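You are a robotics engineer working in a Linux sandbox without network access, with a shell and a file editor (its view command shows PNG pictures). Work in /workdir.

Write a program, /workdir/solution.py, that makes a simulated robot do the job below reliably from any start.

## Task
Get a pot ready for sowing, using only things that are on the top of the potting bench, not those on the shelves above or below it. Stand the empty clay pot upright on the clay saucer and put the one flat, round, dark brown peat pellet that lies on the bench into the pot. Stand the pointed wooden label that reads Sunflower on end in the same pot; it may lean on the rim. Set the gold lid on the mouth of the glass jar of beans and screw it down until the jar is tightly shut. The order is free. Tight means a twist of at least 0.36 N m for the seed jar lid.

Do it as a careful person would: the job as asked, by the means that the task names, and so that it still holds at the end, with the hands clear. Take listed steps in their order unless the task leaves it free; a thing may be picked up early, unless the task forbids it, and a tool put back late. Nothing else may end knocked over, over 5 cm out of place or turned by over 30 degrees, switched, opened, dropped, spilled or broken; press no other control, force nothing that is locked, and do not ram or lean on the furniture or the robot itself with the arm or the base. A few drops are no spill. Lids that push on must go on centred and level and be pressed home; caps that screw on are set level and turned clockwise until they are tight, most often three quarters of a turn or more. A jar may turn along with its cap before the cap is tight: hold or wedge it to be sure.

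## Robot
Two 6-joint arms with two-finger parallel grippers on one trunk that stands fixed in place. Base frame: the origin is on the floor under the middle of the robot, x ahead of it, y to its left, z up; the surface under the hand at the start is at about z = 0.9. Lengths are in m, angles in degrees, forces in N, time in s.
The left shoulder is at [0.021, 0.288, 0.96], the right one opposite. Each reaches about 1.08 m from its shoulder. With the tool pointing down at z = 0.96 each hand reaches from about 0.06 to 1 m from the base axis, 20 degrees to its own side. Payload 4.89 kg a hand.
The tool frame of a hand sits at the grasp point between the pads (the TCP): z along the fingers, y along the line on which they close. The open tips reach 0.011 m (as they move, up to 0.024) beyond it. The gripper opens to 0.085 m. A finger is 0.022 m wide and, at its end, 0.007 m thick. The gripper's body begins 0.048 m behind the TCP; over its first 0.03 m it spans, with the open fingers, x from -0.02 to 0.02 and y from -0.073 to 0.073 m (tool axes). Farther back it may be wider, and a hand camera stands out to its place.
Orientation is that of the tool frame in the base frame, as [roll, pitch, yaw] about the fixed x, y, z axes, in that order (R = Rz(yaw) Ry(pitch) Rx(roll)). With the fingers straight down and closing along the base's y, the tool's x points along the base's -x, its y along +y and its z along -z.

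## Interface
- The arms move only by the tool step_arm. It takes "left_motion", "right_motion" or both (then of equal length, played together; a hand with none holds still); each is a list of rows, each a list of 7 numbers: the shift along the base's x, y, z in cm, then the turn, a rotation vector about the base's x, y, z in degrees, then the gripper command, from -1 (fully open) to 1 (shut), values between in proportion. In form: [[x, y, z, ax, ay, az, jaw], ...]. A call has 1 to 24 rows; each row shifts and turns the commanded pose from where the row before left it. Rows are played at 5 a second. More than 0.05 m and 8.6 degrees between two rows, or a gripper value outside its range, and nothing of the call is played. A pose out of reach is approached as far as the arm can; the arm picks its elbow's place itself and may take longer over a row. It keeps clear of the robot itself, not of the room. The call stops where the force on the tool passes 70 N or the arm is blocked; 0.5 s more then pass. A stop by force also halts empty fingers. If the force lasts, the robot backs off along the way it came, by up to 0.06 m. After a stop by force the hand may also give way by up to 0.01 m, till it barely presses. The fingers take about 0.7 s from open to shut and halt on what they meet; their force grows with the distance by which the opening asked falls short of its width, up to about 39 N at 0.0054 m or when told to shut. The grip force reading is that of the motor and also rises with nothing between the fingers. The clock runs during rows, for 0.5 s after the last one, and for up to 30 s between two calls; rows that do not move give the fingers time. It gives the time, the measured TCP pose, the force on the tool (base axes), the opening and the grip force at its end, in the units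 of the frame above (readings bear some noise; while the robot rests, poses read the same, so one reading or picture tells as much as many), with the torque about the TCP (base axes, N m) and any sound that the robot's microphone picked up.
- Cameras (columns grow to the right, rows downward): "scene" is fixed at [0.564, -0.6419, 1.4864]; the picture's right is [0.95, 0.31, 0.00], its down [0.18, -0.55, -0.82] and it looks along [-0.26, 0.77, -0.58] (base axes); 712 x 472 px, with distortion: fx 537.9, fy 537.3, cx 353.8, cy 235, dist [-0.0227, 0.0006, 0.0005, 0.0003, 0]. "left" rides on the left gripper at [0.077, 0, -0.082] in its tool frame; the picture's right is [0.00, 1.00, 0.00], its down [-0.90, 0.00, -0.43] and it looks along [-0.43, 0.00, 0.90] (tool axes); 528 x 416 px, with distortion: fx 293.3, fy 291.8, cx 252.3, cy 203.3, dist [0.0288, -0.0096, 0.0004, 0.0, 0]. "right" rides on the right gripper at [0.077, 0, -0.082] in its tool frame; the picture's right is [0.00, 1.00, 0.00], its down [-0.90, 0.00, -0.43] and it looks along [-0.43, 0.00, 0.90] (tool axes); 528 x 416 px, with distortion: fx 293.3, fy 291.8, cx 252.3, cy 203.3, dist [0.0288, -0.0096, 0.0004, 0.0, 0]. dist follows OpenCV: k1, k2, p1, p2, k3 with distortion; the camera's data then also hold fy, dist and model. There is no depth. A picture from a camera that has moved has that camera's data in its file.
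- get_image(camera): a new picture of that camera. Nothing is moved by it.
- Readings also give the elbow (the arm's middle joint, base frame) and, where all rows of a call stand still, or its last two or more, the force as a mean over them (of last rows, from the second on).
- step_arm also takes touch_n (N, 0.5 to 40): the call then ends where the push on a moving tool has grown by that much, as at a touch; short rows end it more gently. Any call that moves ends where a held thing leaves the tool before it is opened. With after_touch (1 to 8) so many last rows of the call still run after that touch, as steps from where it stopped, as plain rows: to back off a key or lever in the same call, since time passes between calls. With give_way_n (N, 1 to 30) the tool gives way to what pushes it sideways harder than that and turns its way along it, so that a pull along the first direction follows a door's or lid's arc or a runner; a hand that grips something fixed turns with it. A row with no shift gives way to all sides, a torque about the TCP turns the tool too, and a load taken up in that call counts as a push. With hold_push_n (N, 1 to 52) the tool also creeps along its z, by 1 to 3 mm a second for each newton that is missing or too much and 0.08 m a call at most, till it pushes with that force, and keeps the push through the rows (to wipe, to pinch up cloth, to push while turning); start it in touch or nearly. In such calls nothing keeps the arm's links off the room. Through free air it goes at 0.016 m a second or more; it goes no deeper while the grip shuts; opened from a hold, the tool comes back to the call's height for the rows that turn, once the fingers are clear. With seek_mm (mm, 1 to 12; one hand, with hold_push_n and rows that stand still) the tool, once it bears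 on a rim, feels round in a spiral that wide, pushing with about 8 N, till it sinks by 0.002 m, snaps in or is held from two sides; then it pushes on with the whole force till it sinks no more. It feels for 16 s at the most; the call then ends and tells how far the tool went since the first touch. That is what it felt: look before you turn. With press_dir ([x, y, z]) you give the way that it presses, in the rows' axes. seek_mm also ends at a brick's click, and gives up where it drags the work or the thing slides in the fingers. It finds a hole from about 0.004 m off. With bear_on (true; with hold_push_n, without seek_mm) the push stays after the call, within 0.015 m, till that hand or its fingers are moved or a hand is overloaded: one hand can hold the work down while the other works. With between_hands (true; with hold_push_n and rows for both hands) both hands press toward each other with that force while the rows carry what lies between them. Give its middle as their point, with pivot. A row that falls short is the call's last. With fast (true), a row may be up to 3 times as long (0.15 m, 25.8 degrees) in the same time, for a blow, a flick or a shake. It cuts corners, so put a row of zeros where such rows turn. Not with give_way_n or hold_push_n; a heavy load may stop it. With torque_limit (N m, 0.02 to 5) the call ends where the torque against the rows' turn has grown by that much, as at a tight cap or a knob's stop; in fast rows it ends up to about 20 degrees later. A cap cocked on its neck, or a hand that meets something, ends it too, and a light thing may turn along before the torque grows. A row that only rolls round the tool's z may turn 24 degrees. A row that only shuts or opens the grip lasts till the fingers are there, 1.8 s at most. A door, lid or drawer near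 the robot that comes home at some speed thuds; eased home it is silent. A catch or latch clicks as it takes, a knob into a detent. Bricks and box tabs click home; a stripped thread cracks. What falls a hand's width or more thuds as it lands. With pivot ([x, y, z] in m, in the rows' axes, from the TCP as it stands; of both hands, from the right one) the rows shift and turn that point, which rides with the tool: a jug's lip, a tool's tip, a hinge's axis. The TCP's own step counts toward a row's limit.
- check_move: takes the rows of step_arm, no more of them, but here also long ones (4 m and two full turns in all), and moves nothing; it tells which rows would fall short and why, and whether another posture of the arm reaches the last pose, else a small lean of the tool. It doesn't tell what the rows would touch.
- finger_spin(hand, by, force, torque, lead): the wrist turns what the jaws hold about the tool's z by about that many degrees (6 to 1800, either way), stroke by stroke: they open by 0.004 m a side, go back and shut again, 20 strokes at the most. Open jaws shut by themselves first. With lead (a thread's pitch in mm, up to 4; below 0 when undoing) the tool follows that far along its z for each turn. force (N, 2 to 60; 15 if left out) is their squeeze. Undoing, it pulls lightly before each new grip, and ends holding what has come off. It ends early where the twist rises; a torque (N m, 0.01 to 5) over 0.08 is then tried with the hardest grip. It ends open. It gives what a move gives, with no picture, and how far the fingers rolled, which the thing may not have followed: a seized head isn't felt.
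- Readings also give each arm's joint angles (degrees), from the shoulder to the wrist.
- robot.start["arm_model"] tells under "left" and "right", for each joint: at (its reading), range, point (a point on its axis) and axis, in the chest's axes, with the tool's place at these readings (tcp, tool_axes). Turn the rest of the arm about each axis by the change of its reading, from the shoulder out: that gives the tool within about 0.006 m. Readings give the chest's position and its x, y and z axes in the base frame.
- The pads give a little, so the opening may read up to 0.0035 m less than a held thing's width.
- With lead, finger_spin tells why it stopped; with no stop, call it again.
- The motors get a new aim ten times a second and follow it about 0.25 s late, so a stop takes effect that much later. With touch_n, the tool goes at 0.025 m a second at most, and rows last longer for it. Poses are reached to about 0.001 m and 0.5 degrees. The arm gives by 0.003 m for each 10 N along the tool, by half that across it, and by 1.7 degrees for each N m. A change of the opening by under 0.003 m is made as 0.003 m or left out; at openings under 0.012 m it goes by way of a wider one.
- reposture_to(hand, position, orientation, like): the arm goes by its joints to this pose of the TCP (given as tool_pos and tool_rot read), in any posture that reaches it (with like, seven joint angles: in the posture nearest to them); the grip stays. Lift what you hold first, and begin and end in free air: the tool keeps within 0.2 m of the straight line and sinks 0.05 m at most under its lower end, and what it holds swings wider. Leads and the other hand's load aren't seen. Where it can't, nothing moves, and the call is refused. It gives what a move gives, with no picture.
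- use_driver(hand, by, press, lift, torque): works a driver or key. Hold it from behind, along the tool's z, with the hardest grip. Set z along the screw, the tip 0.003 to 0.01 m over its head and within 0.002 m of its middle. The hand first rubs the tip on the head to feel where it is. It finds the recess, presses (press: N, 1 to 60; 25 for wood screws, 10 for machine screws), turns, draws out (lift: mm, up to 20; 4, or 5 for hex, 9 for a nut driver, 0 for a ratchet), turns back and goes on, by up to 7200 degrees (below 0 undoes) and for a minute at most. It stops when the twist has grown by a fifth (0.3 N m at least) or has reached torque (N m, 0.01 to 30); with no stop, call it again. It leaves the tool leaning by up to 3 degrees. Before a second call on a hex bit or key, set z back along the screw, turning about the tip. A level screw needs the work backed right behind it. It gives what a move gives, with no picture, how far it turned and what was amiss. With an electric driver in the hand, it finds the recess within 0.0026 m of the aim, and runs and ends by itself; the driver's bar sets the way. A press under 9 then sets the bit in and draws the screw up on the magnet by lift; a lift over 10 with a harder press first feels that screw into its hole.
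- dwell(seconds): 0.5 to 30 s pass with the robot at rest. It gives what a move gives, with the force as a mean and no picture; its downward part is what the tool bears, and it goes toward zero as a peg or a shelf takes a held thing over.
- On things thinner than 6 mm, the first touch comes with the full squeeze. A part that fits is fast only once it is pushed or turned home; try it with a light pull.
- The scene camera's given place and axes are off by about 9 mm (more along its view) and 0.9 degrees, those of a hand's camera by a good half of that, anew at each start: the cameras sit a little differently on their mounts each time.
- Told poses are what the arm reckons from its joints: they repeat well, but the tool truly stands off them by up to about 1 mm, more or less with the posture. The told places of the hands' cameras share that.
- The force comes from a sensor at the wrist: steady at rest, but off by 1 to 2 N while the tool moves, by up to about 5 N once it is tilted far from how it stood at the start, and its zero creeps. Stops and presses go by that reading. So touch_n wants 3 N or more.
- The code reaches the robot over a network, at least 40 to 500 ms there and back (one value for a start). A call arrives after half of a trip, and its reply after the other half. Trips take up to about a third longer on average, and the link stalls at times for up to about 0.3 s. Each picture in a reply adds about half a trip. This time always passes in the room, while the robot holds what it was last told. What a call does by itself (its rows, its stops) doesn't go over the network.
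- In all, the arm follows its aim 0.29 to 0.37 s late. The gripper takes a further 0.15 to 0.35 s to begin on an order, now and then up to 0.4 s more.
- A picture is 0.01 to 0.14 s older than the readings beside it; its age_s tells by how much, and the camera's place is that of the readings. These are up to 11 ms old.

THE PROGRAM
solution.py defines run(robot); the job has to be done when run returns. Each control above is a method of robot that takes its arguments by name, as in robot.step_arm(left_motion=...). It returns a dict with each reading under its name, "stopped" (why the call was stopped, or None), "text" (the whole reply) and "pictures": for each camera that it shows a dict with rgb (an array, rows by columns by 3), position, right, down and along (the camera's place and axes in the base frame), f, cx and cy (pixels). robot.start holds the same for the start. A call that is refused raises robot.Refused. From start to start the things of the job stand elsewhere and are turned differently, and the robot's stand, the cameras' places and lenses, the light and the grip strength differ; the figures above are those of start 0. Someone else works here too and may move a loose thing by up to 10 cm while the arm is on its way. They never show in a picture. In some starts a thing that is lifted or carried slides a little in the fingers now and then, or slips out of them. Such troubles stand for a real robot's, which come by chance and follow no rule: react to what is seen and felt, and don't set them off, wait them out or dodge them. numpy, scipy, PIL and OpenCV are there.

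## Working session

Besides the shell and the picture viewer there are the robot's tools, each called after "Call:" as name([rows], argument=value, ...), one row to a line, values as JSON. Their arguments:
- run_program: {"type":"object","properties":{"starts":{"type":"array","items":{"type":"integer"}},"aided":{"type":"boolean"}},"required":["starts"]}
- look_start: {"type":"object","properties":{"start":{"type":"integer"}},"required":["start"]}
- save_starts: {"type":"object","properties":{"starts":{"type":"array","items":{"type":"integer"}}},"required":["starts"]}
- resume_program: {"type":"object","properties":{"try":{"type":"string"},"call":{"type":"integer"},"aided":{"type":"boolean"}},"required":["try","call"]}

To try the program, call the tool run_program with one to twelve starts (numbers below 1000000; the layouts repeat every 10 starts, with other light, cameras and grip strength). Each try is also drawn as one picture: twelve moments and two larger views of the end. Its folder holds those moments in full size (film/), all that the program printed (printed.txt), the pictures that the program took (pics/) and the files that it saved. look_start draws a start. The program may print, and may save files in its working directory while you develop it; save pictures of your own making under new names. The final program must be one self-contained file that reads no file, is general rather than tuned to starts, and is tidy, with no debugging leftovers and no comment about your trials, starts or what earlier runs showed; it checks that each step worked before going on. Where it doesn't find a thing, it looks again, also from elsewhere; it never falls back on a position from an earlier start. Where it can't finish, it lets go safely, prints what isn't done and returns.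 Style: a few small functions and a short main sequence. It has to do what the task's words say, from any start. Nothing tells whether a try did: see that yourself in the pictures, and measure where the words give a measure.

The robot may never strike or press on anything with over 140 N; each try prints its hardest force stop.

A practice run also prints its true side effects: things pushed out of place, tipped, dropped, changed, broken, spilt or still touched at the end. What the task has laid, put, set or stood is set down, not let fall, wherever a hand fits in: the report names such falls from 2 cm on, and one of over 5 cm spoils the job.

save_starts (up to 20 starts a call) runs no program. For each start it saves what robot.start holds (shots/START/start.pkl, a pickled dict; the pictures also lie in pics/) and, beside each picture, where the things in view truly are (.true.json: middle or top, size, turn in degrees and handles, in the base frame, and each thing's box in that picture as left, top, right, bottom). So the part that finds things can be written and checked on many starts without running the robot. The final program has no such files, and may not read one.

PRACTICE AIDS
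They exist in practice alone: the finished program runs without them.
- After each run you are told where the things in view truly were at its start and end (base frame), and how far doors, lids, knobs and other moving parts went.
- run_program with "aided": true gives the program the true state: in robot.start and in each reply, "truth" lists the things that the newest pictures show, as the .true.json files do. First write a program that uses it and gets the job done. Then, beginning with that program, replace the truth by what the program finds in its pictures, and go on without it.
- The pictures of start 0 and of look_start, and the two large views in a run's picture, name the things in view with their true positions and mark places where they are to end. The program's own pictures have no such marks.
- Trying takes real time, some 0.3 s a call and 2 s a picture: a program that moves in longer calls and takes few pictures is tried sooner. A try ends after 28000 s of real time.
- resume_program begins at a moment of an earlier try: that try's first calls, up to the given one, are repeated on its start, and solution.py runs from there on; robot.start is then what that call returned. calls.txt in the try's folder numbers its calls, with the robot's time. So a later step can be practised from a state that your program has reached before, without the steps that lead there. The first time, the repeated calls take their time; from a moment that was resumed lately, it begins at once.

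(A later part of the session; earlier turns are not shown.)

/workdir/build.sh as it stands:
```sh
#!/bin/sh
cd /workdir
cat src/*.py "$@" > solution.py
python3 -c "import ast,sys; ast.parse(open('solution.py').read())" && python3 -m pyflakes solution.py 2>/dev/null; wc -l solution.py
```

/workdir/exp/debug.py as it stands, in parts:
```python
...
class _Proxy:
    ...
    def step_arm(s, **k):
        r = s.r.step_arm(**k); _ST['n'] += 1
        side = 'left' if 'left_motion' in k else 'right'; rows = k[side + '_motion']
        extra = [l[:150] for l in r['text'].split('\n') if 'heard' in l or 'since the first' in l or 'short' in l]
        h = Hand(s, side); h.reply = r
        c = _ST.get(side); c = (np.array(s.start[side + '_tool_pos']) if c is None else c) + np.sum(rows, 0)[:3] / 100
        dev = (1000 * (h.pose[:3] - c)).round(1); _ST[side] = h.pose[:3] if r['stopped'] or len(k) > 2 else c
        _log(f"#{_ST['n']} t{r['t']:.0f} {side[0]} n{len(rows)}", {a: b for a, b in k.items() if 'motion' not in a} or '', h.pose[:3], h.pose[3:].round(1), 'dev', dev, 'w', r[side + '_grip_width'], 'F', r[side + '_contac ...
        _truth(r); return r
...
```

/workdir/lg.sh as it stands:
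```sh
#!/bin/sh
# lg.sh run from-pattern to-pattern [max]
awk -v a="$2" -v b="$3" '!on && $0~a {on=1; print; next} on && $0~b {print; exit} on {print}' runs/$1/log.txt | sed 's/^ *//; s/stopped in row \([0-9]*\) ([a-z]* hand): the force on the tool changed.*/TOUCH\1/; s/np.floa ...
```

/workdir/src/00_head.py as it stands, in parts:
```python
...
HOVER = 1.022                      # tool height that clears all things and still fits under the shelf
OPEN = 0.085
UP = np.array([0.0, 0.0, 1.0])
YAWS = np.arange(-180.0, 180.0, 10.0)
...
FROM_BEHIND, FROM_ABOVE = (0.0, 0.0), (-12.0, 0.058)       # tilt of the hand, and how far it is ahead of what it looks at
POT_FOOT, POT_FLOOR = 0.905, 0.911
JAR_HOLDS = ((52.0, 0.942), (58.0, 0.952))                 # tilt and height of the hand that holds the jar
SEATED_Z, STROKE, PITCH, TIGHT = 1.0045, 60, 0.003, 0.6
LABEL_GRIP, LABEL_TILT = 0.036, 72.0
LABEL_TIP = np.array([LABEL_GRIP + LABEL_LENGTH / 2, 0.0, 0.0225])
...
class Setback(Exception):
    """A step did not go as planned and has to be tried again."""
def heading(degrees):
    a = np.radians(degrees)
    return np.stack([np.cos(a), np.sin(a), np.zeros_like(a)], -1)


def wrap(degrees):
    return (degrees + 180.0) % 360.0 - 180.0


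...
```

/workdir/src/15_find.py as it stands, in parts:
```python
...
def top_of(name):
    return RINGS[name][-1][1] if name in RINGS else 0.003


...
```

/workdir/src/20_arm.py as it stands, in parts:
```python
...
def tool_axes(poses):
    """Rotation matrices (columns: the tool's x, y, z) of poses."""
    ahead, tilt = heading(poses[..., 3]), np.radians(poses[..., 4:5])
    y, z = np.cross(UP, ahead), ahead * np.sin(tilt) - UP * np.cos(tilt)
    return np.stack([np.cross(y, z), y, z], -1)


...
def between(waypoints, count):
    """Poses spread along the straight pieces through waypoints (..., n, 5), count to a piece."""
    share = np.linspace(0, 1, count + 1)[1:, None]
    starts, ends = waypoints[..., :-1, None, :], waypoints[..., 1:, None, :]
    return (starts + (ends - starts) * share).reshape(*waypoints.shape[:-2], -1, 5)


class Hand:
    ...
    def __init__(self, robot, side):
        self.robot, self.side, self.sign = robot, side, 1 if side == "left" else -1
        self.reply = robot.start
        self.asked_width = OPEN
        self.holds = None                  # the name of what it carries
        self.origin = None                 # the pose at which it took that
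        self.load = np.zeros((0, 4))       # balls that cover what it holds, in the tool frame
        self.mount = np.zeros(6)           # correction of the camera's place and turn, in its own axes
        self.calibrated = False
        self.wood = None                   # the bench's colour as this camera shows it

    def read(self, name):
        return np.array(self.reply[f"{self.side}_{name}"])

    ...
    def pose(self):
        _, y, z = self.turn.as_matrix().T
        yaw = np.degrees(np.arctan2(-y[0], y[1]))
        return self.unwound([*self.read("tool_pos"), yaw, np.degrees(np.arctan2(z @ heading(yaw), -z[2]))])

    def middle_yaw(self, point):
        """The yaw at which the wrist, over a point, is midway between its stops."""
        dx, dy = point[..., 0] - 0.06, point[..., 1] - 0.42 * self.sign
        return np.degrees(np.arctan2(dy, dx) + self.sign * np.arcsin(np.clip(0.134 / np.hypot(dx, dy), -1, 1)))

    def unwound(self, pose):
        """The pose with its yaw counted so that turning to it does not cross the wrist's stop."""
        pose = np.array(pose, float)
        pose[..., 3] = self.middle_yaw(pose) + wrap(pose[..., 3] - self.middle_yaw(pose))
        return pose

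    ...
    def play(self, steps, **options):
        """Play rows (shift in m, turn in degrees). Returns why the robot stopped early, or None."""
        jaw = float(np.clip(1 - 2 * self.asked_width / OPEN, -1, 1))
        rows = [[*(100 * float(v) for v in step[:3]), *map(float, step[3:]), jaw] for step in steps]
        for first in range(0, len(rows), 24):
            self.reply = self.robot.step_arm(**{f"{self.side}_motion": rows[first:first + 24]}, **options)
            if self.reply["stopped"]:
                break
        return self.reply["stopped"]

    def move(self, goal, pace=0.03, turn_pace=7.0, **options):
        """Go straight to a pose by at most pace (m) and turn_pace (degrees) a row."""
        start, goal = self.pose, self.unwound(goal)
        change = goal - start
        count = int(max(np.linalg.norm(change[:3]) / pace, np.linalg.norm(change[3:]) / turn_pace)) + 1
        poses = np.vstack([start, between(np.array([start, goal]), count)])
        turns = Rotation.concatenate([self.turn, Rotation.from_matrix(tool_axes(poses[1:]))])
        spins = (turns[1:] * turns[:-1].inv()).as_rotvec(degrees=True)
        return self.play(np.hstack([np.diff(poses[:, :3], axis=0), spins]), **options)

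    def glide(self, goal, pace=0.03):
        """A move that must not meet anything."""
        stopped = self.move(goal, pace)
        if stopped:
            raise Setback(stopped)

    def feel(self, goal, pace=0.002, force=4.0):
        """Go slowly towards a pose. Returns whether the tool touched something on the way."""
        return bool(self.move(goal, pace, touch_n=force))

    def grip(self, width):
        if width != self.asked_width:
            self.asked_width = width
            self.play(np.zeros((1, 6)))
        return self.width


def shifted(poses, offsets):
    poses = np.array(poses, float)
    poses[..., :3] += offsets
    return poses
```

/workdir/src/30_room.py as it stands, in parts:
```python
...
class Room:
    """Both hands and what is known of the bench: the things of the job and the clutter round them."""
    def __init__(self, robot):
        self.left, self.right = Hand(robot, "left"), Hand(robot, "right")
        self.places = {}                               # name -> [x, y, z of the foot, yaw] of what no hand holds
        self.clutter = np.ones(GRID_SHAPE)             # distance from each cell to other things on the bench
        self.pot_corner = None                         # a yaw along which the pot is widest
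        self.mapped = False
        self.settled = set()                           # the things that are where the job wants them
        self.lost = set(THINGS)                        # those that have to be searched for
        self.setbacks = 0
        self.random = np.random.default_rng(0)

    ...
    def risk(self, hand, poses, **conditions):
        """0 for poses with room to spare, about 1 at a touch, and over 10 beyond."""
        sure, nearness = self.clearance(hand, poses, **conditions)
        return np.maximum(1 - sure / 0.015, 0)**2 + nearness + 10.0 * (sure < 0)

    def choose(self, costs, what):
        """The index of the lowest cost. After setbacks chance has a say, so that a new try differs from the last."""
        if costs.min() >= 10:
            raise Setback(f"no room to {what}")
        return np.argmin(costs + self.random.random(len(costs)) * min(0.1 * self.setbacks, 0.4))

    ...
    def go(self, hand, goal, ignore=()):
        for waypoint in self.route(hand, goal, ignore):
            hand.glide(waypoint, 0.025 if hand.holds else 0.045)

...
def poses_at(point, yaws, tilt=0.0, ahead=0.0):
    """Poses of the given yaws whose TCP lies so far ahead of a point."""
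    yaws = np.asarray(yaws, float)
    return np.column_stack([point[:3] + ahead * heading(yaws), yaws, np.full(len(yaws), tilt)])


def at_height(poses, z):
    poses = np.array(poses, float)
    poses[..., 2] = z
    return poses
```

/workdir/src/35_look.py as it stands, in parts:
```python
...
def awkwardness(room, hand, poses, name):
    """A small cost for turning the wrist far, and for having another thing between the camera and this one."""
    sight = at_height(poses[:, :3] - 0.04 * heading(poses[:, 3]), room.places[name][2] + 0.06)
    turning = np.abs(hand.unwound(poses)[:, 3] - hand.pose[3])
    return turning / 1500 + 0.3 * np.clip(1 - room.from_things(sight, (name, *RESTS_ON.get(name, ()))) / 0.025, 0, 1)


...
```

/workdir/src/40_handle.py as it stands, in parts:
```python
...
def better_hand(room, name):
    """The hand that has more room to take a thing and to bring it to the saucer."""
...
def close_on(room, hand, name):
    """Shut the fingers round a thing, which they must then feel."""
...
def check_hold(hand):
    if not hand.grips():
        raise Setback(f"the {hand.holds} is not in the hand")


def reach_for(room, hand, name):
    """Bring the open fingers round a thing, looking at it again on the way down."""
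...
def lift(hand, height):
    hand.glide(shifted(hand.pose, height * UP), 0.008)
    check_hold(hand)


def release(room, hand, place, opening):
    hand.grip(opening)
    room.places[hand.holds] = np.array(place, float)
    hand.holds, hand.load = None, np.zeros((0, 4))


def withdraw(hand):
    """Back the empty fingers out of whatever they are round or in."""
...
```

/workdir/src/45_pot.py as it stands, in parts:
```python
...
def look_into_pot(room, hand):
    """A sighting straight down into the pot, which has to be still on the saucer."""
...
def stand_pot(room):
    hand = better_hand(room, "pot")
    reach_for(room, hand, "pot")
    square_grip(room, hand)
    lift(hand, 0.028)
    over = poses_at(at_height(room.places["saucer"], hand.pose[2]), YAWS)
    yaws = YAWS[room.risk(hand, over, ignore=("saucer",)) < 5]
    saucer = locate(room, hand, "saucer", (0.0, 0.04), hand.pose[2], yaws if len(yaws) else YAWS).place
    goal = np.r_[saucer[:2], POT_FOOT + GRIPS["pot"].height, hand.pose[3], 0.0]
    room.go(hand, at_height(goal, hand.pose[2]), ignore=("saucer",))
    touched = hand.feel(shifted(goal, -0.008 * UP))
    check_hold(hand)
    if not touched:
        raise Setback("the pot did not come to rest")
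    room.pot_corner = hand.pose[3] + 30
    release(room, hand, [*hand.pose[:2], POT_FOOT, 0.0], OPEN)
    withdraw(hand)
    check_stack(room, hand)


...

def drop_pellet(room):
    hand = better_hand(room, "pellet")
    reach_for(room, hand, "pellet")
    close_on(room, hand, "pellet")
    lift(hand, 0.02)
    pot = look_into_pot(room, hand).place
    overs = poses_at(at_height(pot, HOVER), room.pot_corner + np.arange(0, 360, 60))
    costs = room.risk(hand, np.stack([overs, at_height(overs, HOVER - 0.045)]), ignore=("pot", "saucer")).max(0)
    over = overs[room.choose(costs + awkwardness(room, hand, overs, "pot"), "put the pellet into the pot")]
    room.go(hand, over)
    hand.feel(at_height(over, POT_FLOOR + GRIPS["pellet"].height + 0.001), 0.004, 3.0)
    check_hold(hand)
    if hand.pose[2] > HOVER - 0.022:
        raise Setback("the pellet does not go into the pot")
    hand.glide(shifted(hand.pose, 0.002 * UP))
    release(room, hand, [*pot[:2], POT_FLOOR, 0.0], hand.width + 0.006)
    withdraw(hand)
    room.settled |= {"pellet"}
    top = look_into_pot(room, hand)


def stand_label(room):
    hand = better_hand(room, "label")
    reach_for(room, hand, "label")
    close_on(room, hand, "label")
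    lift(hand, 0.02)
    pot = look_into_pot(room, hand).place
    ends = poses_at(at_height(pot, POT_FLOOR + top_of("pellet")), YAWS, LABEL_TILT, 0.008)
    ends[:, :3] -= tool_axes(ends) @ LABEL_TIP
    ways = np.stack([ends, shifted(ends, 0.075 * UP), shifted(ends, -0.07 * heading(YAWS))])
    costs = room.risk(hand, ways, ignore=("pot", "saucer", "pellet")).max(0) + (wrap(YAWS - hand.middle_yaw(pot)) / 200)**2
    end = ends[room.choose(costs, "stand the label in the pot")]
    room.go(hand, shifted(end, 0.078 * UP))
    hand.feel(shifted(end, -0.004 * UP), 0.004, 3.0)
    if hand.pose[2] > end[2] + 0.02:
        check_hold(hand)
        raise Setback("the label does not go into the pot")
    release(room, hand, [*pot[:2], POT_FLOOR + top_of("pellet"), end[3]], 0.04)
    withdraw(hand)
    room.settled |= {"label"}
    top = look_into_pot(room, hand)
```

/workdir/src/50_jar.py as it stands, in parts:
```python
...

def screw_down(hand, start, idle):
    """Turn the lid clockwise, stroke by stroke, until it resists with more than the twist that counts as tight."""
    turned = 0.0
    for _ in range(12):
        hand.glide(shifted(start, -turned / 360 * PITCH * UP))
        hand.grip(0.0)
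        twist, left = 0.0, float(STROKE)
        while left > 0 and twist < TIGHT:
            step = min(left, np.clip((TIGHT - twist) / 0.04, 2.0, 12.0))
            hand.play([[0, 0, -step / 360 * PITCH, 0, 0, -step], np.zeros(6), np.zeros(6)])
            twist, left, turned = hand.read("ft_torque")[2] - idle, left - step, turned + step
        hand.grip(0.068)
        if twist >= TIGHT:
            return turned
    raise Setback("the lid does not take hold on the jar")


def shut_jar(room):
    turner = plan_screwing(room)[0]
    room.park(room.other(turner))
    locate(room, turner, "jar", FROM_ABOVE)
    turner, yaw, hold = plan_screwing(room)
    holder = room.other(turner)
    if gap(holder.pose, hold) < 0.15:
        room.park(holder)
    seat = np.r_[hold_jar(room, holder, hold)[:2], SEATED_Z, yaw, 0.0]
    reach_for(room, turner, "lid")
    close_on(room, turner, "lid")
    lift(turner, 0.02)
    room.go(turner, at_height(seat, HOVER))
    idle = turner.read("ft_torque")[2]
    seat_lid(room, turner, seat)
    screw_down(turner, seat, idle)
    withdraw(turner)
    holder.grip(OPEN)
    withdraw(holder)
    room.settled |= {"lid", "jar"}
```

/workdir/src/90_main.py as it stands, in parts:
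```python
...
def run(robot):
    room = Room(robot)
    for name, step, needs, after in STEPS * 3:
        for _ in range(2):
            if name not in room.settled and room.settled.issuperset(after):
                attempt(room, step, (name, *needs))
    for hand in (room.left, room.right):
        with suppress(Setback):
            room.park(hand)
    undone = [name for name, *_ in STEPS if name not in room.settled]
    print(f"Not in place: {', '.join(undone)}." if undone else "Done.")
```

```bash
cd /workdir && python3 - <<'E'
def sub(path, old, new, count=1):
    s=open(path).read()
    assert old in s, (path, old[:60])
    open(path,'w').write(s.replace(old,new,count))
sub('src/20_arm.py','''        self.asked_width = OPEN
''','''        self.asked_place, self.asked_turn, self.asked_width = self.read("tool_pos"), self.turn, OPEN
''')
sub('src/20_arm.py','''            if self.reply["stopped"]:
                break
        return self.reply["stopped"]
''','''            if self.reply["stopped"] or "hold_push_n" in options:
                self.asked_place, self.asked_turn = self.read("tool_pos"), self.turn
                return self.reply["stopped"]
        for step in np.array(steps, float):
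            self.asked_place, self.asked_turn = self.asked_place + step[:3], Rotation.from_rotvec(step[3:], degrees=True) * self.asked_turn
        return None
''')
sub('src/20_arm.py','''        start, goal = self.pose, self.unwound(goal)
        change = goal - start
        count = int(max(np.linalg.norm(change[:3]) / pace, np.linalg.norm(change[3:]) / turn_pace)) + 1
        poses = np.vstack([start, between(np.array([start, goal]), count)])
        turns = Rotation.concatenate([self.turn, Rotation.from_matrix(tool_axes(poses[1:]))])
''','''        start, goal = np.r_[self.asked_place, self.pose[3:]], self.unwound(goal)
        change = goal - start
        count = int(max(np.linalg.norm(change[:3]) / pace, np.linalg.norm(change[3:]) / 6.5)) + 1
        poses = np.vstack([start, between(np.array([start, goal]), count)])
        turns = Rotation.concatenate([self.asked_turn, Rotation.from_matrix(tool_axes(poses[1:]))])
''')
sub('src/20_arm.py','''    def move(self, goal, pace=0.03, turn_pace=7.0, **options):
        """Go straight to a pose by at most pace (m) and turn_pace (degrees) a row."""''','''    def move(self, goal, pace=0.03, **options):
        """Go straight to a pose by at most pace (m) a row."""''')
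sub('src/20_arm.py','''        stopped = self.move(goal, pace)
        if stopped:
            raise Setback(stopped)
''','''        stopped = self.move(goal, pace)
        if stopped:
            raise Setback(stopped)
        if np.linalg.norm(self.read("tool_pos") - self.asked_place) > 0.0025:
            self.asked_place, self.asked_turn = self.read("tool_pos"), self.turn
''')
E
cat > exp/e7.py <<'E'

def run(robot):
    room = Room(robot); h = room.right
    c = np.array([0.578, -0.1748, 1.022])
    for w in (0.0435, 0.0375):
        h.grip(w)
        for yaw in (60, 70, 80, 90, 100):
            h.glide(np.r_[c[:2], 1.004, yaw, 0]); t = h.feel(np.r_[c[:2], 0.94, yaw, 0], 0.003, 3.0)
            print(w, h.width, yaw, t, h.pose.round(4)[:3], [(q['centre'], q['yaw']) for q in h.reply.get('truth', []) if q['name'] == 'clay pot'])
            h.glide(np.r_[c[:2], 1.004, yaw, 0])
    h.glide(np.r_[c, 90, 0]); h.grip(OPEN); h.glide(np.r_[c[:2], 0.971, 90, 0]); h.grip(0.058); h.glide(np.r_[c[:2], 1.001, 90, 0], 0.008); h.grip(OPEN); h.glide(np.r_[c, 90, 0])
E
./build.sh exp/e7.py
```

```text
1119 solution.py
```

Call:
resume_program(try="009_start9", call=167, aided=true)

```text
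start 9: the program ran to its end; ended at 320 s after 39 calls; force stops 0; side effects: none; picture: runs/010_start9/film.png
truly, at the start (base frame, m): clay pot middle [0.419, -0.111, 0.937], turned 23.0 degrees; clay saucer middle [0.577, -0.174, 0.907], turned -16.0 degrees; peat pellet middle [0.544, -0.026, 0.904], turned 71.0 degrees; plant label middle [0.582, -0.328, 0.901], turned -17.0 degrees; seed jar middle [0.756, 0.086, 0.944], turned 175.0 degrees; garden trowel middle [0.477, -0.431, 0.913], turned -172.0 degrees; seed jar lid middle [0.45, 0.2, 0.906], turned 180.0 degrees; peat pellet middle [0.772, -0.04, 1.364], turned -92.0 degrees; spider plant middle [0.789, -0.223, 0.975], turned 180.0 degrees; peat pellet middle [0.774, 0.058, 1.364], turned -90.0 degrees; bag sealer press arm middle [0.704, -0.6, 1.065], turned to -32.0 degrees (shut -32.0, open 0.0); peat pellet middle [0.782, 0.009, 1.364], turned -94.0 degrees; peat pellet middle [0.825, -0.04, 1.364], turned -93.0 degrees
truly, at the end (base frame, m): clay pot middle [0.588, -0.172, 0.942], turned 30.0 degrees; clay saucer middle [0.577, -0.174, 0.907], turned -16.0 degrees; peat pellet middle [0.59, -0.172, 0.915], turned 101.0 degrees; plant label middle [0.582, -0.328, 0.901], turned -17.0 degrees; seed jar middle [0.756, 0.085, 0.944], turned 175.0 degrees; spider plant middle [0.789, -0.223, 0.975], turned 180.0 degrees; seedling tray middle [0.46, 0.42, 0.934], turned 180.0 degrees; garden trowel middle [0.477, -0.431, 0.913], turned -172.0 degrees; seed jar lid middle [0.756, 0.085, 0.985], turned 65.0 degrees; heat mat dial middle [0.712, 0.208, 0.94], turned to -60.0 degrees (shut -60.0, open 60.0); peat pellet middle [0.772, -0.04, 1.364], turned -92.0 degrees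; peat pellet middle [0.782, 0.009, 1.364], turned -94.0 degrees; peat pellet middle [0.825, -0.04, 1.364], turned -93.0 degrees; bag sealer middle [0.71, -0.54, 0.945], turned 180.0 degrees; bag sealer press arm middle [0.704, -0.6, 1.065], turned to -32.0 degrees (shut -32.0, open 0.0); bag sealer plug middle [0.939, -0.43, 1.1], turned -90.0 degrees
truly, parts that move: bag sealer press arm turns from -32 (shut) to 0 (open) degrees: -32 at the start, -32 to -32 on the way, -32 at the end; heat mat dial turns from -60 (shut) to 60 (open) degrees: -60 at the start, -60 to -60 on the way, -60 at the end
0.0435 0.0432 60 True [ 0.5778 -0.1746  0.9946] [([0.578, -0.175, 0.942], 30.0)]
0.0435 0.0432 70 True [ 0.5782 -0.1746  0.9947] [([0.578, -0.175, 0.942], 30.0)]
0.0435 0.0432 80 True [ 0.5783 -0.1747  0.9948] [([0.578, -0.175, 0.942], 30.0)]
0.0435 0.0432 90 True [ 0.5782 -0.1756  0.9946] [([0.578, -0.175, 0.942], 30.0)]
0.0435 0.0432 100 True [ 0.5779 -0.1744  0.9947] [([0.578, -0.175, 0.942], 30.0)]
0.0375 0.0372 60 True [ 0.5779 -0.1747  0.9902] [([0.578, -0.174, 0.942], 30.0)]
0.0375 0.0369 70 True [ 0.5779 -0.1743  0.9935] [([0.578, -0.174, 0.942], 30.0)]
0.0375 0.0369 80 True [ 0.5781 -0.1756  0.9941] [([0.578, -0.174, 0.942], 30.0)]
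0.0375 0.0369 90 True [ 0.578  -0.174   0.9923] [([0.578, -0.174, 0.942], 30.0)]
0.0375 0.0369 100 True [ 0.5779 -0.1755  0.9943] [([0.578, -0.174, 0.942], 30.0)]
```

```bash
cd /workdir && grep -n "^ *#16[0-5] " runs/009_start9/log.txt | cut -c1-130; cat > exp/e7.py <<'E'

def run(robot):
    room = Room(robot); h = room.right; h.asked_width = 0.029
    c = np.array([0.578, -0.1748, 1.06])
    h.glide(np.r_[c, 60, 0]); h.grip(0.05); h.play(np.zeros((5, 6)))
    print(h.reply['text'][-300:])
    h.glide(np.r_[c, 90, 0]); h.grip(OPEN); h.glide(np.r_[c[:2], 0.971, 90, 0]); h.grip(0.058); h.glide(np.r_[c[:2], 1.026, 90, 0], 0.008); print(h.width); h.grip(OPEN)
    print(h.reply['text'][-300:])
    h.glide(np.r_[c, 90, 0])
E
./build.sh exp/e7.py
```

```text
324:  #160 t259 r n2  [ 0.6185 -0.1509  1.0243] [39.6 -7. ] dev [-1.6  1.2  0.2] w 0.0396 F [0.7, -0.4, -0.7] Tz -0.02 
326:  #161 t260 r n3  [ 0.594  -0.1688  1.0265] [53.3 -1.6] dev [-2.   0.8 -0.4] w 0.0396 F [0.5, 0.3, -0.2] Tz 0.01 
328:  #162 t261 r n1  [ 0.5787 -0.1744  1.0221] [60.   0.2] dev [-1.   1.7 -0.3] w 0.0396 F [0.6, 0.1, -0.5] Tz 0.0 
330:  #163 t263 r n22 {'touch_n': 3.0} [ 0.5783 -0.1746  0.9926] [60.   0.2] dev [-0.4  2.3 55.8] w 0.0396 F [0.4, -0.1, 1.4] Tz 0
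332:  #164 t265 r n1  [ 0.5784 -0.1746  0.9945] [60.   0.2] dev [ 0.1  0.  -0.1] w 0.0396 F [0.5, -0.1, -0.2] Tz 0.0 
335:    #165 t266 r n1  [ 0.5784 -0.1747  0.9947] [60.  -0.2] dev [ 0.1 -0.1  0.1] w 0.0453 F [0.6, -0.3, 0.3] Tz 0.0 
1117 solution.py
```

Call:
resume_program(try="009_start9", call=164)

```text
start 9: the program ran to its end; ended at 280 s after 10 calls; force stops 0; side effects: none; picture: runs/011_start9/film.png
truly, at the start (base frame, m): clay pot middle [0.419, -0.111, 0.937], turned 23.0 degrees; clay saucer middle [0.577, -0.174, 0.907], turned -16.0 degrees; peat pellet middle [0.544, -0.026, 0.904], turned 71.0 degrees; plant label middle [0.582, -0.328, 0.901], turned -17.0 degrees; seed jar middle [0.756, 0.086, 0.944], turned 175.0 degrees; garden trowel middle [0.477, -0.431, 0.913], turned -172.0 degrees; seed jar lid middle [0.45, 0.2, 0.906], turned 180.0 degrees; peat pellet middle [0.772, -0.04, 1.364], turned -92.0 degrees; spider plant middle [0.789, -0.223, 0.975], turned 180.0 degrees; peat pellet middle [0.774, 0.058, 1.364], turned -90.0 degrees; bag sealer press arm middle [0.704, -0.6, 1.065], turned to -32.0 degrees (shut -32.0, open 0.0); peat pellet middle [0.782, 0.009, 1.364], turned -94.0 degrees; peat pellet middle [0.825, -0.04, 1.364], turned -93.0 degrees
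truly, at the end (base frame, m): clay pot middle [0.578, -0.175, 0.942], turned 33.0 degrees; clay saucer middle [0.577, -0.174, 0.907], turned -16.0 degrees; peat pellet middle [0.577, -0.176, 0.915], turned 93.0 degrees; plant label middle [0.582, -0.328, 0.901], turned -17.0 degrees; seed jar middle [0.756, 0.085, 0.944], turned 175.0 degrees; spider plant middle [0.789, -0.223, 0.975], turned 180.0 degrees; seedling tray middle [0.46, 0.42, 0.934], turned 180.0 degrees; seed jar lid middle [0.756, 0.085, 0.985], turned 65.0 degrees; garden trowel middle [0.477, -0.431, 0.913], turned -172.0 degrees; peat pellet middle [0.772, -0.04, 1.364], turned -92.0 degrees; peat pellet middle [0.782, 0.009, 1.364], turned -94.0 degrees; peat pellet middle [0.825, -0.04, 1.364], turned -93.0 degrees; heat mat dial middle [0.712, 0.208, 0.94], turned to -60.0 degrees (shut -60.0, open 60.0); peat pellet middle [0.774, 0.058, 1.364], turned -90.0 degrees; peat pellet middle [0.831, 0.009, 1.364], turned -93.0 degrees; bag sealer press arm middle [0.704, -0.6, 1.065], turned to -32.0 degrees (shut -32.0, open 0.0)
truly, parts that move: bag sealer press arm turns from -32 (shut) to 0 (open) degrees: -32 at the start, -32 to -32 on the way, -32 at the end; heat mat dial turns from -60 (shut) to 60 (open) degrees: -60 at the start, -60 to -60 on the way, -60 at the end
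.0504
right_finger_force: 0.1
right_joint angles: [11.9, 9.9, 0.0, 91.2, 100.8, 90.3, -48.1]
right_elbow: [0.1299, -0.3978, 1.379]
right joints allow a turn about the tool's z of: [220.0, -120.0]
chest position: [-0.0001, -0.0001, 0.96]
chest axes: [[1.0, 0.0, 0.0], [0.0, 1.0, 0.0], [0.0, 0.0, 1.0]]
0.0696
 0.0852
right_finger_force: 0.1
right_joint angles: [11.9, 11.0, 0.0, 95.1, 105.9, 90.4, -78.3]
right_elbow: [0.138, -0.396, 1.377]
right joints allow a turn about the tool's z of: [250.0, -90.0]
chest position: [-0.0001, -0.0001, 0.96]
chest axes: [[1.0, 0.0, 0.0], [0.0, 1.0, 0.0], [0.0, 0.0, 1.0]]
```

```bash
cd /workdir && python3 - <<'E'
def sub(path, old, new, count=1):
    s=open(path).read()
    assert old in s, (path, old[:60])
    open(path,'w').write(s.replace(old,new,count))
s=open('src/45_pot.py').read()
s=s[:s.index('def drop_pellet')]+'''def drop_pellet(room):
    hand = better_hand(room, "pellet")
    reach_for(room, hand, "pellet")
    close_on(room, hand, "pellet")
    lift(hand, 0.02)
    pot = look_into_pot(room, hand).place
    overs = poses_at(at_height(pot, HOVER), YAWS)
    costs = room.risk(hand, np.stack([overs, at_height(overs, IN_POT_Z)]), ignore=("pot", "saucer")).max(0)
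    over = overs[room.choose(costs + awkwardness(room, hand, overs, "pot"), "put the pellet into the pot")]
    room.go(hand, over)
    hand.feel(at_height(over, IN_POT_Z), 0.004, 3.0)
    check_hold(hand)
    if hand.pose[2] > IN_POT_Z + 0.003:
        raise Setback("the pellet does not go into the pot")
    release(room, hand, [*pot[:2], POT_FLOOR, 0.0], 0.046)
    withdraw(hand)
    room.settled |= {"pellet"}
    top = look_into_pot(room, hand)


def stand_label(room):
    hand = better_hand(room, "label")
    pot = look_into_pot(room, hand).place
    ends = poses_at(at_height(pot, POT_FLOOR + top_of("pellet")), YAWS, LABEL_TILT)
    ends[:, :3] -= tool_axes(ends) @ LABEL_TIP
    ways = np.stack([ends, shifted(ends, 0.075 * UP), shifted(ends, -0.07 * heading(YAWS))])
    reach_for(room, hand, "label")
    close_on(room, hand, "label")
    lift(hand, 0.02)
    costs = room.risk(hand, ways, ignore=("pot", "saucer", "pellet")).max(0) + (wrap(YAWS - hand.middle_yaw(pot)) / 200)**2
    end = ends[room.choose(costs + awkwardness(room, hand, ends, "pot"), "stand the label in the pot")]
    room.go(hand, shifted(end, 0.078 * UP))
    hand.feel(shifted(end, -0.004 * UP), 0.004, 3.0)
    if hand.pose[2] > end[2] + 0.02:
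        check_hold(hand)
        raise Setback("the label does not go into the pot")
    release(room, hand, [*pot[:2], POT_FLOOR + top_of("pellet"), end[3]], 0.04)
    withdraw(hand)
    room.settled |= {"label"}
    top = look_into_pot(room, hand)
'''
s=s.replace("    room.pot_corner = hand.pose[3] + 30\n","")
open('src/45_pot.py','w').write(s)
sub('src/30_room.py','''        self.pot_corner = None                         # a yaw along which the pot is widest
''','')
sub('src/00_head.py','POT_FOOT, POT_FLOOR = 0.905, 0.911\n','POT_FOOT, POT_FLOOR = 0.905, 0.911\nIN_POT_Z = 0.996                   # the lowest tool height at which the fingers can still open in the pot\n')
s=open('src/50_jar.py').read()
a,b=s.index('def screw_down'),s.index('def shut_jar')
s=s[:a]+'''def screw_down(hand, idle_force, idle_torque):
    """Turn the lid clockwise, stroke by stroke, until it resists with more than the twist that counts as tight."""
    hand.glide(at_height(hand.pose, SEATED_Z))
    for _ in range(8):
        hand.grip(0.0)
        turned = twist = 0.0
        while turned < STROKE and twist < TIGHT:
            step = min(STROKE - turned, np.clip((TIGHT - twist) / 0.04, 2.0, 12.0))
            aside = 0.0002 * (hand.read("contact_force") - idle_force)[:2]          # giving way finds the jar's axis
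            hand.play([[*aside, -step / 360 * PITCH, 0, 0, 0], [0, 0, 0, 0, 0, -step], np.zeros(6), np.zeros(6)])
            turned, twist = turned + step, hand.read("ft_torque")[2] - idle_torque
        hand.grip(0.068)
        if twist >= TIGHT:
            return
        hand.play([[0, 0, 0, 0, 0, turned / 6]] * 6)
    raise Setback("the lid does not take hold on the jar")


'''+s[b:]
s=s.replace('''    idle = turner.read("ft_torque")[2]
''','''    idle = turner.read("contact_force"), turner.read("ft_torque")[2]
''').replace("screw_down(turner, seat, idle)","screw_down(turner, *idle)")
open('src/50_jar.py','w').write(s)
s=open('exp/debug.py').read()
s=s.replace("'dev', dev, ","")
open('exp/debug.py','w').write(s)
sub('src/90_main.py','STEPS * 3:','STEPS * 1:')
E
./build.sh exp/debug.py
```

```text
1168 solution.py
```

Call:
run_program(starts=[3,4,5,6,8], aided=true)

```text
start 3: the program ran to its end; ended at 345 s after 191 calls; force stops 0; side effects: none; picture: runs/012_start3/film.png
truly, at the start (base frame, m): clay pot middle [0.414, -0.109, 0.937], turned 147.0 degrees; clay saucer middle [0.633, -0.019, 0.907], turned -17.0 degrees; peat pellet middle [0.482, -0.212, 0.904], turned -131.0 degrees; plant label middle [0.574, -0.244, 0.901], turned -110.0 degrees; seed jar middle [0.485, 0.026, 0.944], turned -142.0 degrees; garden trowel middle [0.527, -0.381, 0.913], turned -172.0 degrees; seed jar lid middle [0.5, 0.25, 0.906], turned 180.0 degrees
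truly, at the end (base frame, m): clay pot middle [0.633, -0.02, 0.942], turned 140.0 degrees; clay saucer middle [0.633, -0.019, 0.907], turned -17.0 degrees; plant label middle [0.646, -0.025, 0.96], turned 2.0 degrees; seed jar middle [0.485, 0.024, 0.944], turned -143.0 degrees; garden trowel middle [0.527, -0.381, 0.913], turned -172.0 degrees; seedling tray middle [0.51, 0.47, 0.934], turned 180.0 degrees; seed chest thyme drawer middle [0.364, -0.722, 1.158], slid to 0.0 (shut 0.0, open 0.125); seed pouch middle [0.48, -0.58, 0.901], its own corners [[0.516, -0.512, 0.9], [0.432, -0.519, 0.9], [0.443, -0.649, 0.9], [0.528, -0.641, 0.9]], 100% lying open; seed chest radish drawer middle [0.468, -0.722, 1.158], slid to 0.0 (shut 0.0, open 0.125); hand brush middle [0.569, -0.67, 0.939], turned 180.0 degrees; seed chest cornflower drawer middle [0.572, -0.722, 1.158], slid to 0.0 (shut 0.0, open 0.125); seed jar lid middle [0.485, 0.024, 0.985], turned -112.0 degrees
truly, parts that move: seed chest thyme drawer slides from 0 (shut) to 125 (open) mm: 0 at the start, 0 to 0 on the way, 0 at the end; seed chest radish drawer slides from 0 (shut) to 125 (open) mm: 0 at the start, 0 to 0 on the way, 0 at the end; seed chest cornflower drawer slides from 0 (shut) to 125 (open) mm: 0 at the start, 0 to 0 on the way, 0 at the end; bag sealer press arm turns from -32 (shut) to 0 (open) degrees: -32 at the start, -32 to -32 on the way, -32 at the end; heat mat dial turns from -60 (shut) to 60 (open) degrees: -60 at the start, -60 to -60 on the way, -60 at the end; seed chest parsley drawer slides from 0 (shut) to 125 (open) mm: 0 at the start, 0 to 0 on the way, 0 at the end
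Done.
calls 191 pics 37 real 528 cpu 21

start 4: the program ran to its end; ended at 371 s after 186 calls; force stops 0; side effects: none; picture: runs/012_start4/film.png
truly, at the start (base frame, m): clay pot middle [0.351, -0.097, 0.937], turned -2.0 degrees; clay saucer middle [0.596, -0.189, 0.907], turned 29.0 degrees; peat pellet middle [0.381, -0.175, 0.904], turned -76.0 degrees; plant label middle [0.376, -0.326, 0.901], turned 177.0 degrees; seed jar middle [0.519, -0.017, 0.944], turned 128.0 degrees; seed jar lid middle [0.45, 0.2, 0.906], turned -180.0 degrees; garden trowel middle [0.478, -0.43, 0.913], turned -172.0 degrees; heat mat dial middle [0.712, 0.208, 0.94], turned to -60.0 degrees (shut -60.0, open 60.0); seedling tray middle [0.46, 0.42, 0.934], turned -180.0 degrees; bag sealer press arm middle [0.704, -0.6, 1.065], turned to -32.0 degrees (shut -32.0, open 0.0); heat mat middle [0.73, 0.348, 0.916], turned -90.0 degrees; spider plant middle [0.789, -0.223, 0.975], turned -180.0 degrees
truly, at the end (base frame, m): clay pot middle [0.597, -0.188, 0.942], turned 8.0 degrees; clay saucer middle [0.596, -0.189, 0.907], turned 29.0 degrees; plant label middle [0.609, -0.192, 0.96], turned -1.0 degrees; seed jar middle [0.518, -0.017, 0.944], turned 129.0 degrees; garden trowel middle [0.478, -0.43, 0.913], turned -172.0 degrees; seedling tray middle [0.46, 0.42, 0.934], turned -180.0 degrees; seed pouch middle [0.43, -0.63, 0.901], its own corners [[0.467, -0.562, 0.9], [0.382, -0.569, 0.9], [0.393, -0.698, 0.9], [0.478, -0.691, 0.9]], 100% lying open; hand brush middle [0.52, -0.72, 0.939], turned -180.0 degrees
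truly, parts that move: heat mat dial turns from -60 (shut) to 60 (open) degrees: -60 at the start, -60 to -60 on the way, -60 at the end; bag sealer press arm turns from -32 (shut) to 0 (open) degrees: -32 at the start, -32 to -32 on the way, -32 at the end
Setback: no clear way for the right hand
Done.
calls 186 pics 38 real 558 cpu 20

start 5: the program ran to its end; ended at 292 s after 178 calls; force stops 0; side effects: none; picture: runs/012_start5/film.png
truly, at the start (base frame, m): clay pot middle [0.394, -0.115, 0.937], turned -115.0 degrees; clay saucer middle [0.592, -0.043, 0.907], turned 3.0 degrees; peat pellet middle [0.467, 0.079, 0.904], turned -149.0 degrees; plant label middle [0.388, -0.222, 0.901], turned 136.0 degrees; seed jar middle [0.559, 0.086, 0.944], turned 109.0 degrees; seed jar lid middle [0.45, 0.25, 0.906], turned 180.0 degrees
truly, at the end (base frame, m): clay pot middle [0.585, -0.042, 0.942], turned -130.0 degrees; clay saucer middle [0.592, -0.043, 0.907], turned 3.0 degrees; plant label middle [0.597, -0.039, 0.959], turned -3.0 degrees; seed jar middle [0.56, 0.086, 0.944], turned 103.0 degrees; garden trowel middle [0.477, -0.381, 0.913], turned -172.0 degrees; seedling tray middle [0.46, 0.47, 0.934], turned 180.0 degrees; seed chest thyme drawer middle [0.314, -0.722, 1.158], slid to 0.0 (shut 0.0, open 0.125); seed pouch middle [0.43, -0.58, 0.901], its own corners [[0.466, -0.512, 0.9], [0.382, -0.519, 0.9], [0.393, -0.649, 0.9], [0.478, -0.641, 0.9]], 100% lying open; seed chest radish drawer middle [0.418, -0.722, 1.158], slid to 0.0 (shut 0.0, open 0.125); hand brush middle [0.519, -0.67, 0.939], turned 180.0 degrees; seed chest cornflower drawer middle [0.522, -0.722, 1.158], slid to 0.0 (shut 0.0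, open 0.125); bag sealer press arm middle [0.704, -0.55, 1.065], turned to -32.0 degrees (shut -32.0, open 0.0); seed jar lid middle [0.56, 0.086, 0.985], turned -98.0 degrees; seed chest parsley drawer middle [0.626, -0.722, 1.158], slid to 0.0 (shut 0.0, open 0.125)
truly, parts that move: seed chest radish drawer slides from 0 (shut) to 125 (open) mm: 0 at the start, 0 to 0 on the way, 0 at the end; seed chest cornflower drawer slides from 0 (shut) to 125 (open) mm: 0 at the start, 0 to 0 on the way, 0 at the end; bag sealer press arm turns from -32 (shut) to 0 (open) degrees: -32 at the start, -32 to -32 on the way, -32 at the end; seed chest parsley drawer slides from 0 (shut) to 125 (open) mm: 0 at the start, 0 to 0 on the way, 0 at the end; heat mat dial turns from -60 (shut) to 60 (open) degrees: -60 at the start, -60 to -60 on the way, -60 at the end; seed chest thyme drawer slides from 0 (shut) to 125 (open) mm: 0 at the start, 0 to 0 on the way, 0 at the end
Setback: the label is not in the hand
Setback: no room to take the label
Not in place: label.
calls 178 pics 37 real 484 cpu 19

start 6: the program ran to its end; ended at 406 s after 189 calls; force stops 0; side effects: none; picture: runs/012_start6/film.png
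truly, at the start (base frame, m): clay pot middle [0.395, -0.245, 0.937], turned -134.0 degrees; clay saucer middle [0.41, 0.038, 0.907], turned 81.0 degrees; peat pellet middle [0.583, -0.199, 0.904], turned 142.0 degrees; plant label middle [0.641, -0.284, 0.901], turned 88.0 degrees; seed jar middle [0.582, 0.135, 0.944], turned 107.0 degrees; plant label middle [0.768, -0.221, 1.361], turned -91.0 degrees; peat pellet middle [0.774, 0.108, 1.364], turned -90.0 degrees; peat pellet middle [0.772, 0.01, 1.364], turned -92.0 degrees; garden trowel middle [0.477, -0.381, 0.913], turned -172.0 degrees; peat pellet middle [0.782, 0.059, 1.364], turned -94.0 degrees; plant label middle [0.804, -0.221, 1.361], turned -87.0 degrees; plant label middle [0.797, -0.34, 1.361], turned -93.0 degrees; seed jar lid middle [0.45, 0.25, 0.906], turned 180.0 degrees; plant label middle [0.836, -0.221, 1.361], turned -89.0 degrees; plant label middle [0.833, -0.34, 1.361], turned -91.0 degrees
truly, at the end (base frame, m): clay pot middle [0.405, 0.04, 0.942], turned -122.0 degrees; clay saucer middle [0.41, 0.038, 0.907], turned 81.0 degrees; plant label middle [0.416, 0.047, 0.959], turned 50.0 degrees; seed jar middle [0.583, 0.134, 0.944], turned 111.0 degrees; garden trowel middle [0.477, -0.381, 0.913], turned -172.0 degrees; seedling tray middle [0.46, 0.47, 0.934], turned 180.0 degrees; seed pouch middle [0.43, -0.58, 0.901], its own corners [[0.466, -0.512, 0.9], [0.382, -0.519, 0.9], [0.393, -0.649, 0.9], [0.478, -0.641, 0.9]], 100% lying open; hand brush middle [0.519, -0.67, 0.939], turned 180.0 degrees; seed jar lid middle [0.583, 0.134, 0.985], turned 0.0 degrees
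truly, parts that move: bag sealer press arm turns from -32 (shut) to 0 (open) degrees: -32 at the start, -32 to -32 on the way, -32 at the end; heat mat dial turns from -60 (shut) to 60 (open) degrees: -60 at the start, -60 to -60 on the way, -60 at the end
Done.
calls 189 pics 39 real 624 cpu 22

start 8: the program ran to its end; ended at 312 s after 186 calls; force stops 0; side effects: clay pot tipped; picture: runs/012_start8/film.png
truly, at the start (base frame, m): clay pot middle [0.44, -0.197, 0.937], turned 122.0 degrees; clay saucer middle [0.643, -0.198, 0.907], turned -9.0 degrees; peat pellet middle [0.595, -0.066, 0.904], turned -96.0 degrees; plant label middle [0.535, -0.239, 0.901], turned -82.0 degrees; seed jar middle [0.71, 0.093, 0.944], turned 107.0 degrees; seed jar lid middle [0.5, 0.25, 0.906], turned 180.0 degrees; garden trowel middle [0.527, -0.381, 0.913], turned -172.0 degrees; peat pellet middle [0.824, 0.108, 1.364], turned -90.0 degrees; plant label middle [0.818, -0.221, 1.361], turned -91.0 degrees; peat pellet middle [0.832, 0.059, 1.364], turned -94.0 degrees; peat pellet middle [0.822, 0.01, 1.364], turned -92.0 degrees; heat mat dial middle [0.762, 0.258, 0.94], turned to -60.0 degrees (shut -60.0, open 60.0); seedling tray middle [0.51, 0.47, 0.934], turned 180.0 degrees
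truly, at the end (base frame, m): clay pot middle [0.403, -0.149, 0.932], turned 122.0 degrees; clay saucer middle [0.643, -0.198, 0.907], turned -9.0 degrees; peat pellet middle [0.595, -0.066, 0.904], turned -96.0 degrees; plant label middle [0.535, -0.239, 0.901], turned -82.0 degrees; seed jar middle [0.711, 0.091, 0.944], turned 107.0 degrees; garden trowel middle [0.527, -0.381, 0.913], turned -172.0 degrees; seedling tray middle [0.51, 0.47, 0.934], turned 180.0 degrees; seed pouch middle [0.48, -0.58, 0.901], its own corners [[0.516, -0.512, 0.9], [0.432, -0.519, 0.9], [0.443, -0.649, 0.9], [0.528, -0.641, 0.9]], 100% lying open; hand brush middle [0.569, -0.67, 0.939], turned 180.0 degrees
truly, parts that move: heat mat dial turns from -60 (shut) to 60 (open) degrees: -60 at the start, -60 to -60 on the way, -60 at the end; bag sealer press arm turns from -32 (shut) to 0 (open) degrees: -32 at the start, -32 to -32 on the way, -32 at the end
Setback: the pot is not to be seen
Setback: the pot was not found
Not in place: pot, pellet, label.
calls 186 pics 54 real 555 cpu 21
```

```bash
cd /workdir && W=125 ./lg.sh 012_start8 "> stand_pot" "! Setback" 400 | grep -v "> notice" | head -24; for s in 3 5 6; do echo "--- $s"; ./lg.sh 012_start$s "> close_on label" "ZZZ" 400 | grep -v "> notice" | cut -c1-118 | awk '/touch_n/{on=1} on' | head -13; done
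```

```text
> stand_pot
#114 t195 l n3 [0.6073 0.1728 1.0264] [7.4 0.2] w 0.0853 F [0.1, 0.0, 0.2] Tz 0.01 
* pot (0.403, -0.15, 0.893, 122.0, 83)
#115 t197 l n6 [0.4187 0.3339 1.1317] [4.6 0.3] w 0.0853 F [0.5, 0.0, -0.2] Tz 0.01 
#116 t200 l n3 [0.3407 0.4002 1.1599] [-0. 0.3] w 0.0853 F [0.3, 0.1, 0.1] Tz 0.02 
> reach_for pot
> locate pot (0.0, 0.0)
#117 t202 r n8 [0.44 -0.1989 1.013] [10.8 -0.5] w 0.0853 F [-0.4, 0.2, -1.5] Tz -0.01 
* pot (0.403, -0.149, 0.893, 122.0, 83)
#118 image 23
#119 t206 r n11 [0.4519 -0.2134 1.1016] [-60.4 -0.2] w 0.0853 F [-0.4, -0.5, -1.0] Tz -0.01 
#120 image 24
#121 t209 r n11 [0.4286 -0.2111 1.1018] [-130.5 -0.3] w 0.0853 F [0.7, -0.7, -0.4] Tz 0.01 
#122 image 25
#123 t215 r n24 [0.4405 -0.1841 1.1015] [22.5 -0.3] w 0.0853 F [-0.8, -0.7, -1.0] Tz 0.0 
#124 t218 r n9 [0.4454 -0.1745 1.1014] [79.7 -0.4] w 0.0853 F [0.5, -1.1, -0.6] Tz 0.0 
#125 image 26
#126 t221 r n11 [0.4247 -0.1846 1.1009] [149.7 -0.2] w 0.0853 F [0.9, -0.6, -0.7] Tz 0.0 
#127 image 27
#128 t223 r n2 [0.4231 -0.1877 1.1014] [159.6 -0.2] w 0.0853 F [-0.2, 0.5, -1.2] Tz 0.0 
#129 image 28
#130 t226 r n11 [0.4414 -0.1741 1.1016] [89.9 -0.4] w 0.0853 F [-0.9, -1.0, -0.5] Tz 0.0 
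#131 image 29
! Setback the pot is not to be seen
--- 3
#181 t323 r n21 {'touch_n': 3.0} [0.6377 -0.0187 1.0122] [10.1 72.3] w 0.0179 F [-1.3, -1.0, 2.4] Tz 0.17 TOUCH21
* label (0.649, -0.017, 0.92, 10.0, 72)
> release [(0.6327037134160588), (-0.019474102563205486), 0.92, (10.0)]
#182 t324 r n1 [0.6377 -0.0187 1.0123] [10.1 72.3] w 0.04 F [-1.2, -1.1, 1.5] Tz 0.17 
* label (0.646, -0.025, 0.916, 2.0, 51)
#183 t326 r n5 [0.569 -0.0315 1.0165] [10. 72.3] w 0.04 F [-1.1, -0.4, 0.9] Tz 0.08 
#184 t328 r n1 [0.569 -0.0315 1.0163] [10.1 72.5] w 0.0851 F [-1.2, -0.8, 0.8] Tz 0.13 
> look_into_pot
> locate pot (-12.0, 0.058)
#185 t330 r n5 [0.361 0.0016 1.0588] [31.7 48.9] w 0.0851 F [-0.5, 0.4, 1.1] Tz -0.04 
#186 t333 r n8 [0.6948 -0.0175 1.0576] [2.1 47.] w 0.0851 F [-1.3, -0.7, 0.2] Tz 0.1 
#187 t337 r n10 [0.6906 -0.0097 1.0217] [9.7 -11.9] w 0.0848 F [0.2, -1.1, 0.7] Tz -0.04 
#188 image 36
--- 5
#173 t282 r n21 {'touch_n': 3.0} [0.5896 -0.0404 1.061] [19.9 71.9] w 0.0088 F [0.7, 1.5, 1.3] Tz -0.1 stopped in row 
* label (0.597, -0.039, 0.915, -3.0, 51)
! Setback the label is not in the hand
> let_go
> let_go
> release [(0.5896), (-0.0404), 0.9, (199.91484502899226)]
#174 t283 r n1 [0.5895 -0.0404 1.0607] [19.9 71.9] w 0.0295 F [0.4, 1.2, 1.2] Tz -0.06 
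#175 t285 r n5 [0.5236 -0.064 1.0641] [19.9 72.] w 0.0295 F [1.0, 2.2, 0.9] Tz -0.17 
#176 t286 r n1 [0.5236 -0.0644 1.0643] [19.9 71.9] w 0.0851 F [1.0, 1.8, -0.2] Tz -0.12 
> stand_label
! Setback no room to take the label
> let_go
> let_go
--- 6
#179 t383 r n21 {'touch_n': 3.0} [0.4102 0.0454 1.0141] [50.2 72.1] w 0.0181 F [0.4, 3.5, 2.4] Tz -0.29 TOUCH21
* pellet (0.406, 0.04, 0.911, 147.0, 0)
* label (0.417, 0.053, 0.92, 51.0, 72)
> release [(0.4065451221512046), (0.040862214617765936), 0.92, (50.0)]
#180 t385 r n1 [0.4101 0.0454 1.014] [50.2 72.1] w 0.0399 F [0.1, 3.5, 1.0] Tz -0.31 
* pellet (0.406, 0.039, 0.911, 147.0, 0)
* label (0.416, 0.047, 0.915, 50.0, 51)
#181 t387 r n5 [0.3654 -0.0084 1.0181] [50.3 72.3] w 0.0399 F [0.8, 3.3, 1.2] Tz -0.25 
#182 t389 r n1 [0.3654 -0.0082 1.0181] [50.3 72.3] w 0.0853 F [0.8, 3.5, 1.2] Tz -0.26 
> look_into_pot
> locate pot (-12.0, 0.058)
#183 t392 r n10 [0.398 -0.0492 1.046] [107.6 47.1] w 0.0853 F [-0.6, 1.4, -0.4] Tz 0.02 
#184 t395 r n6 [0.4512 0.1263 1.0883] [74.8 30.] w 0.0853 F [0.3, 0.8, 0.0] Tz 0.01 
```

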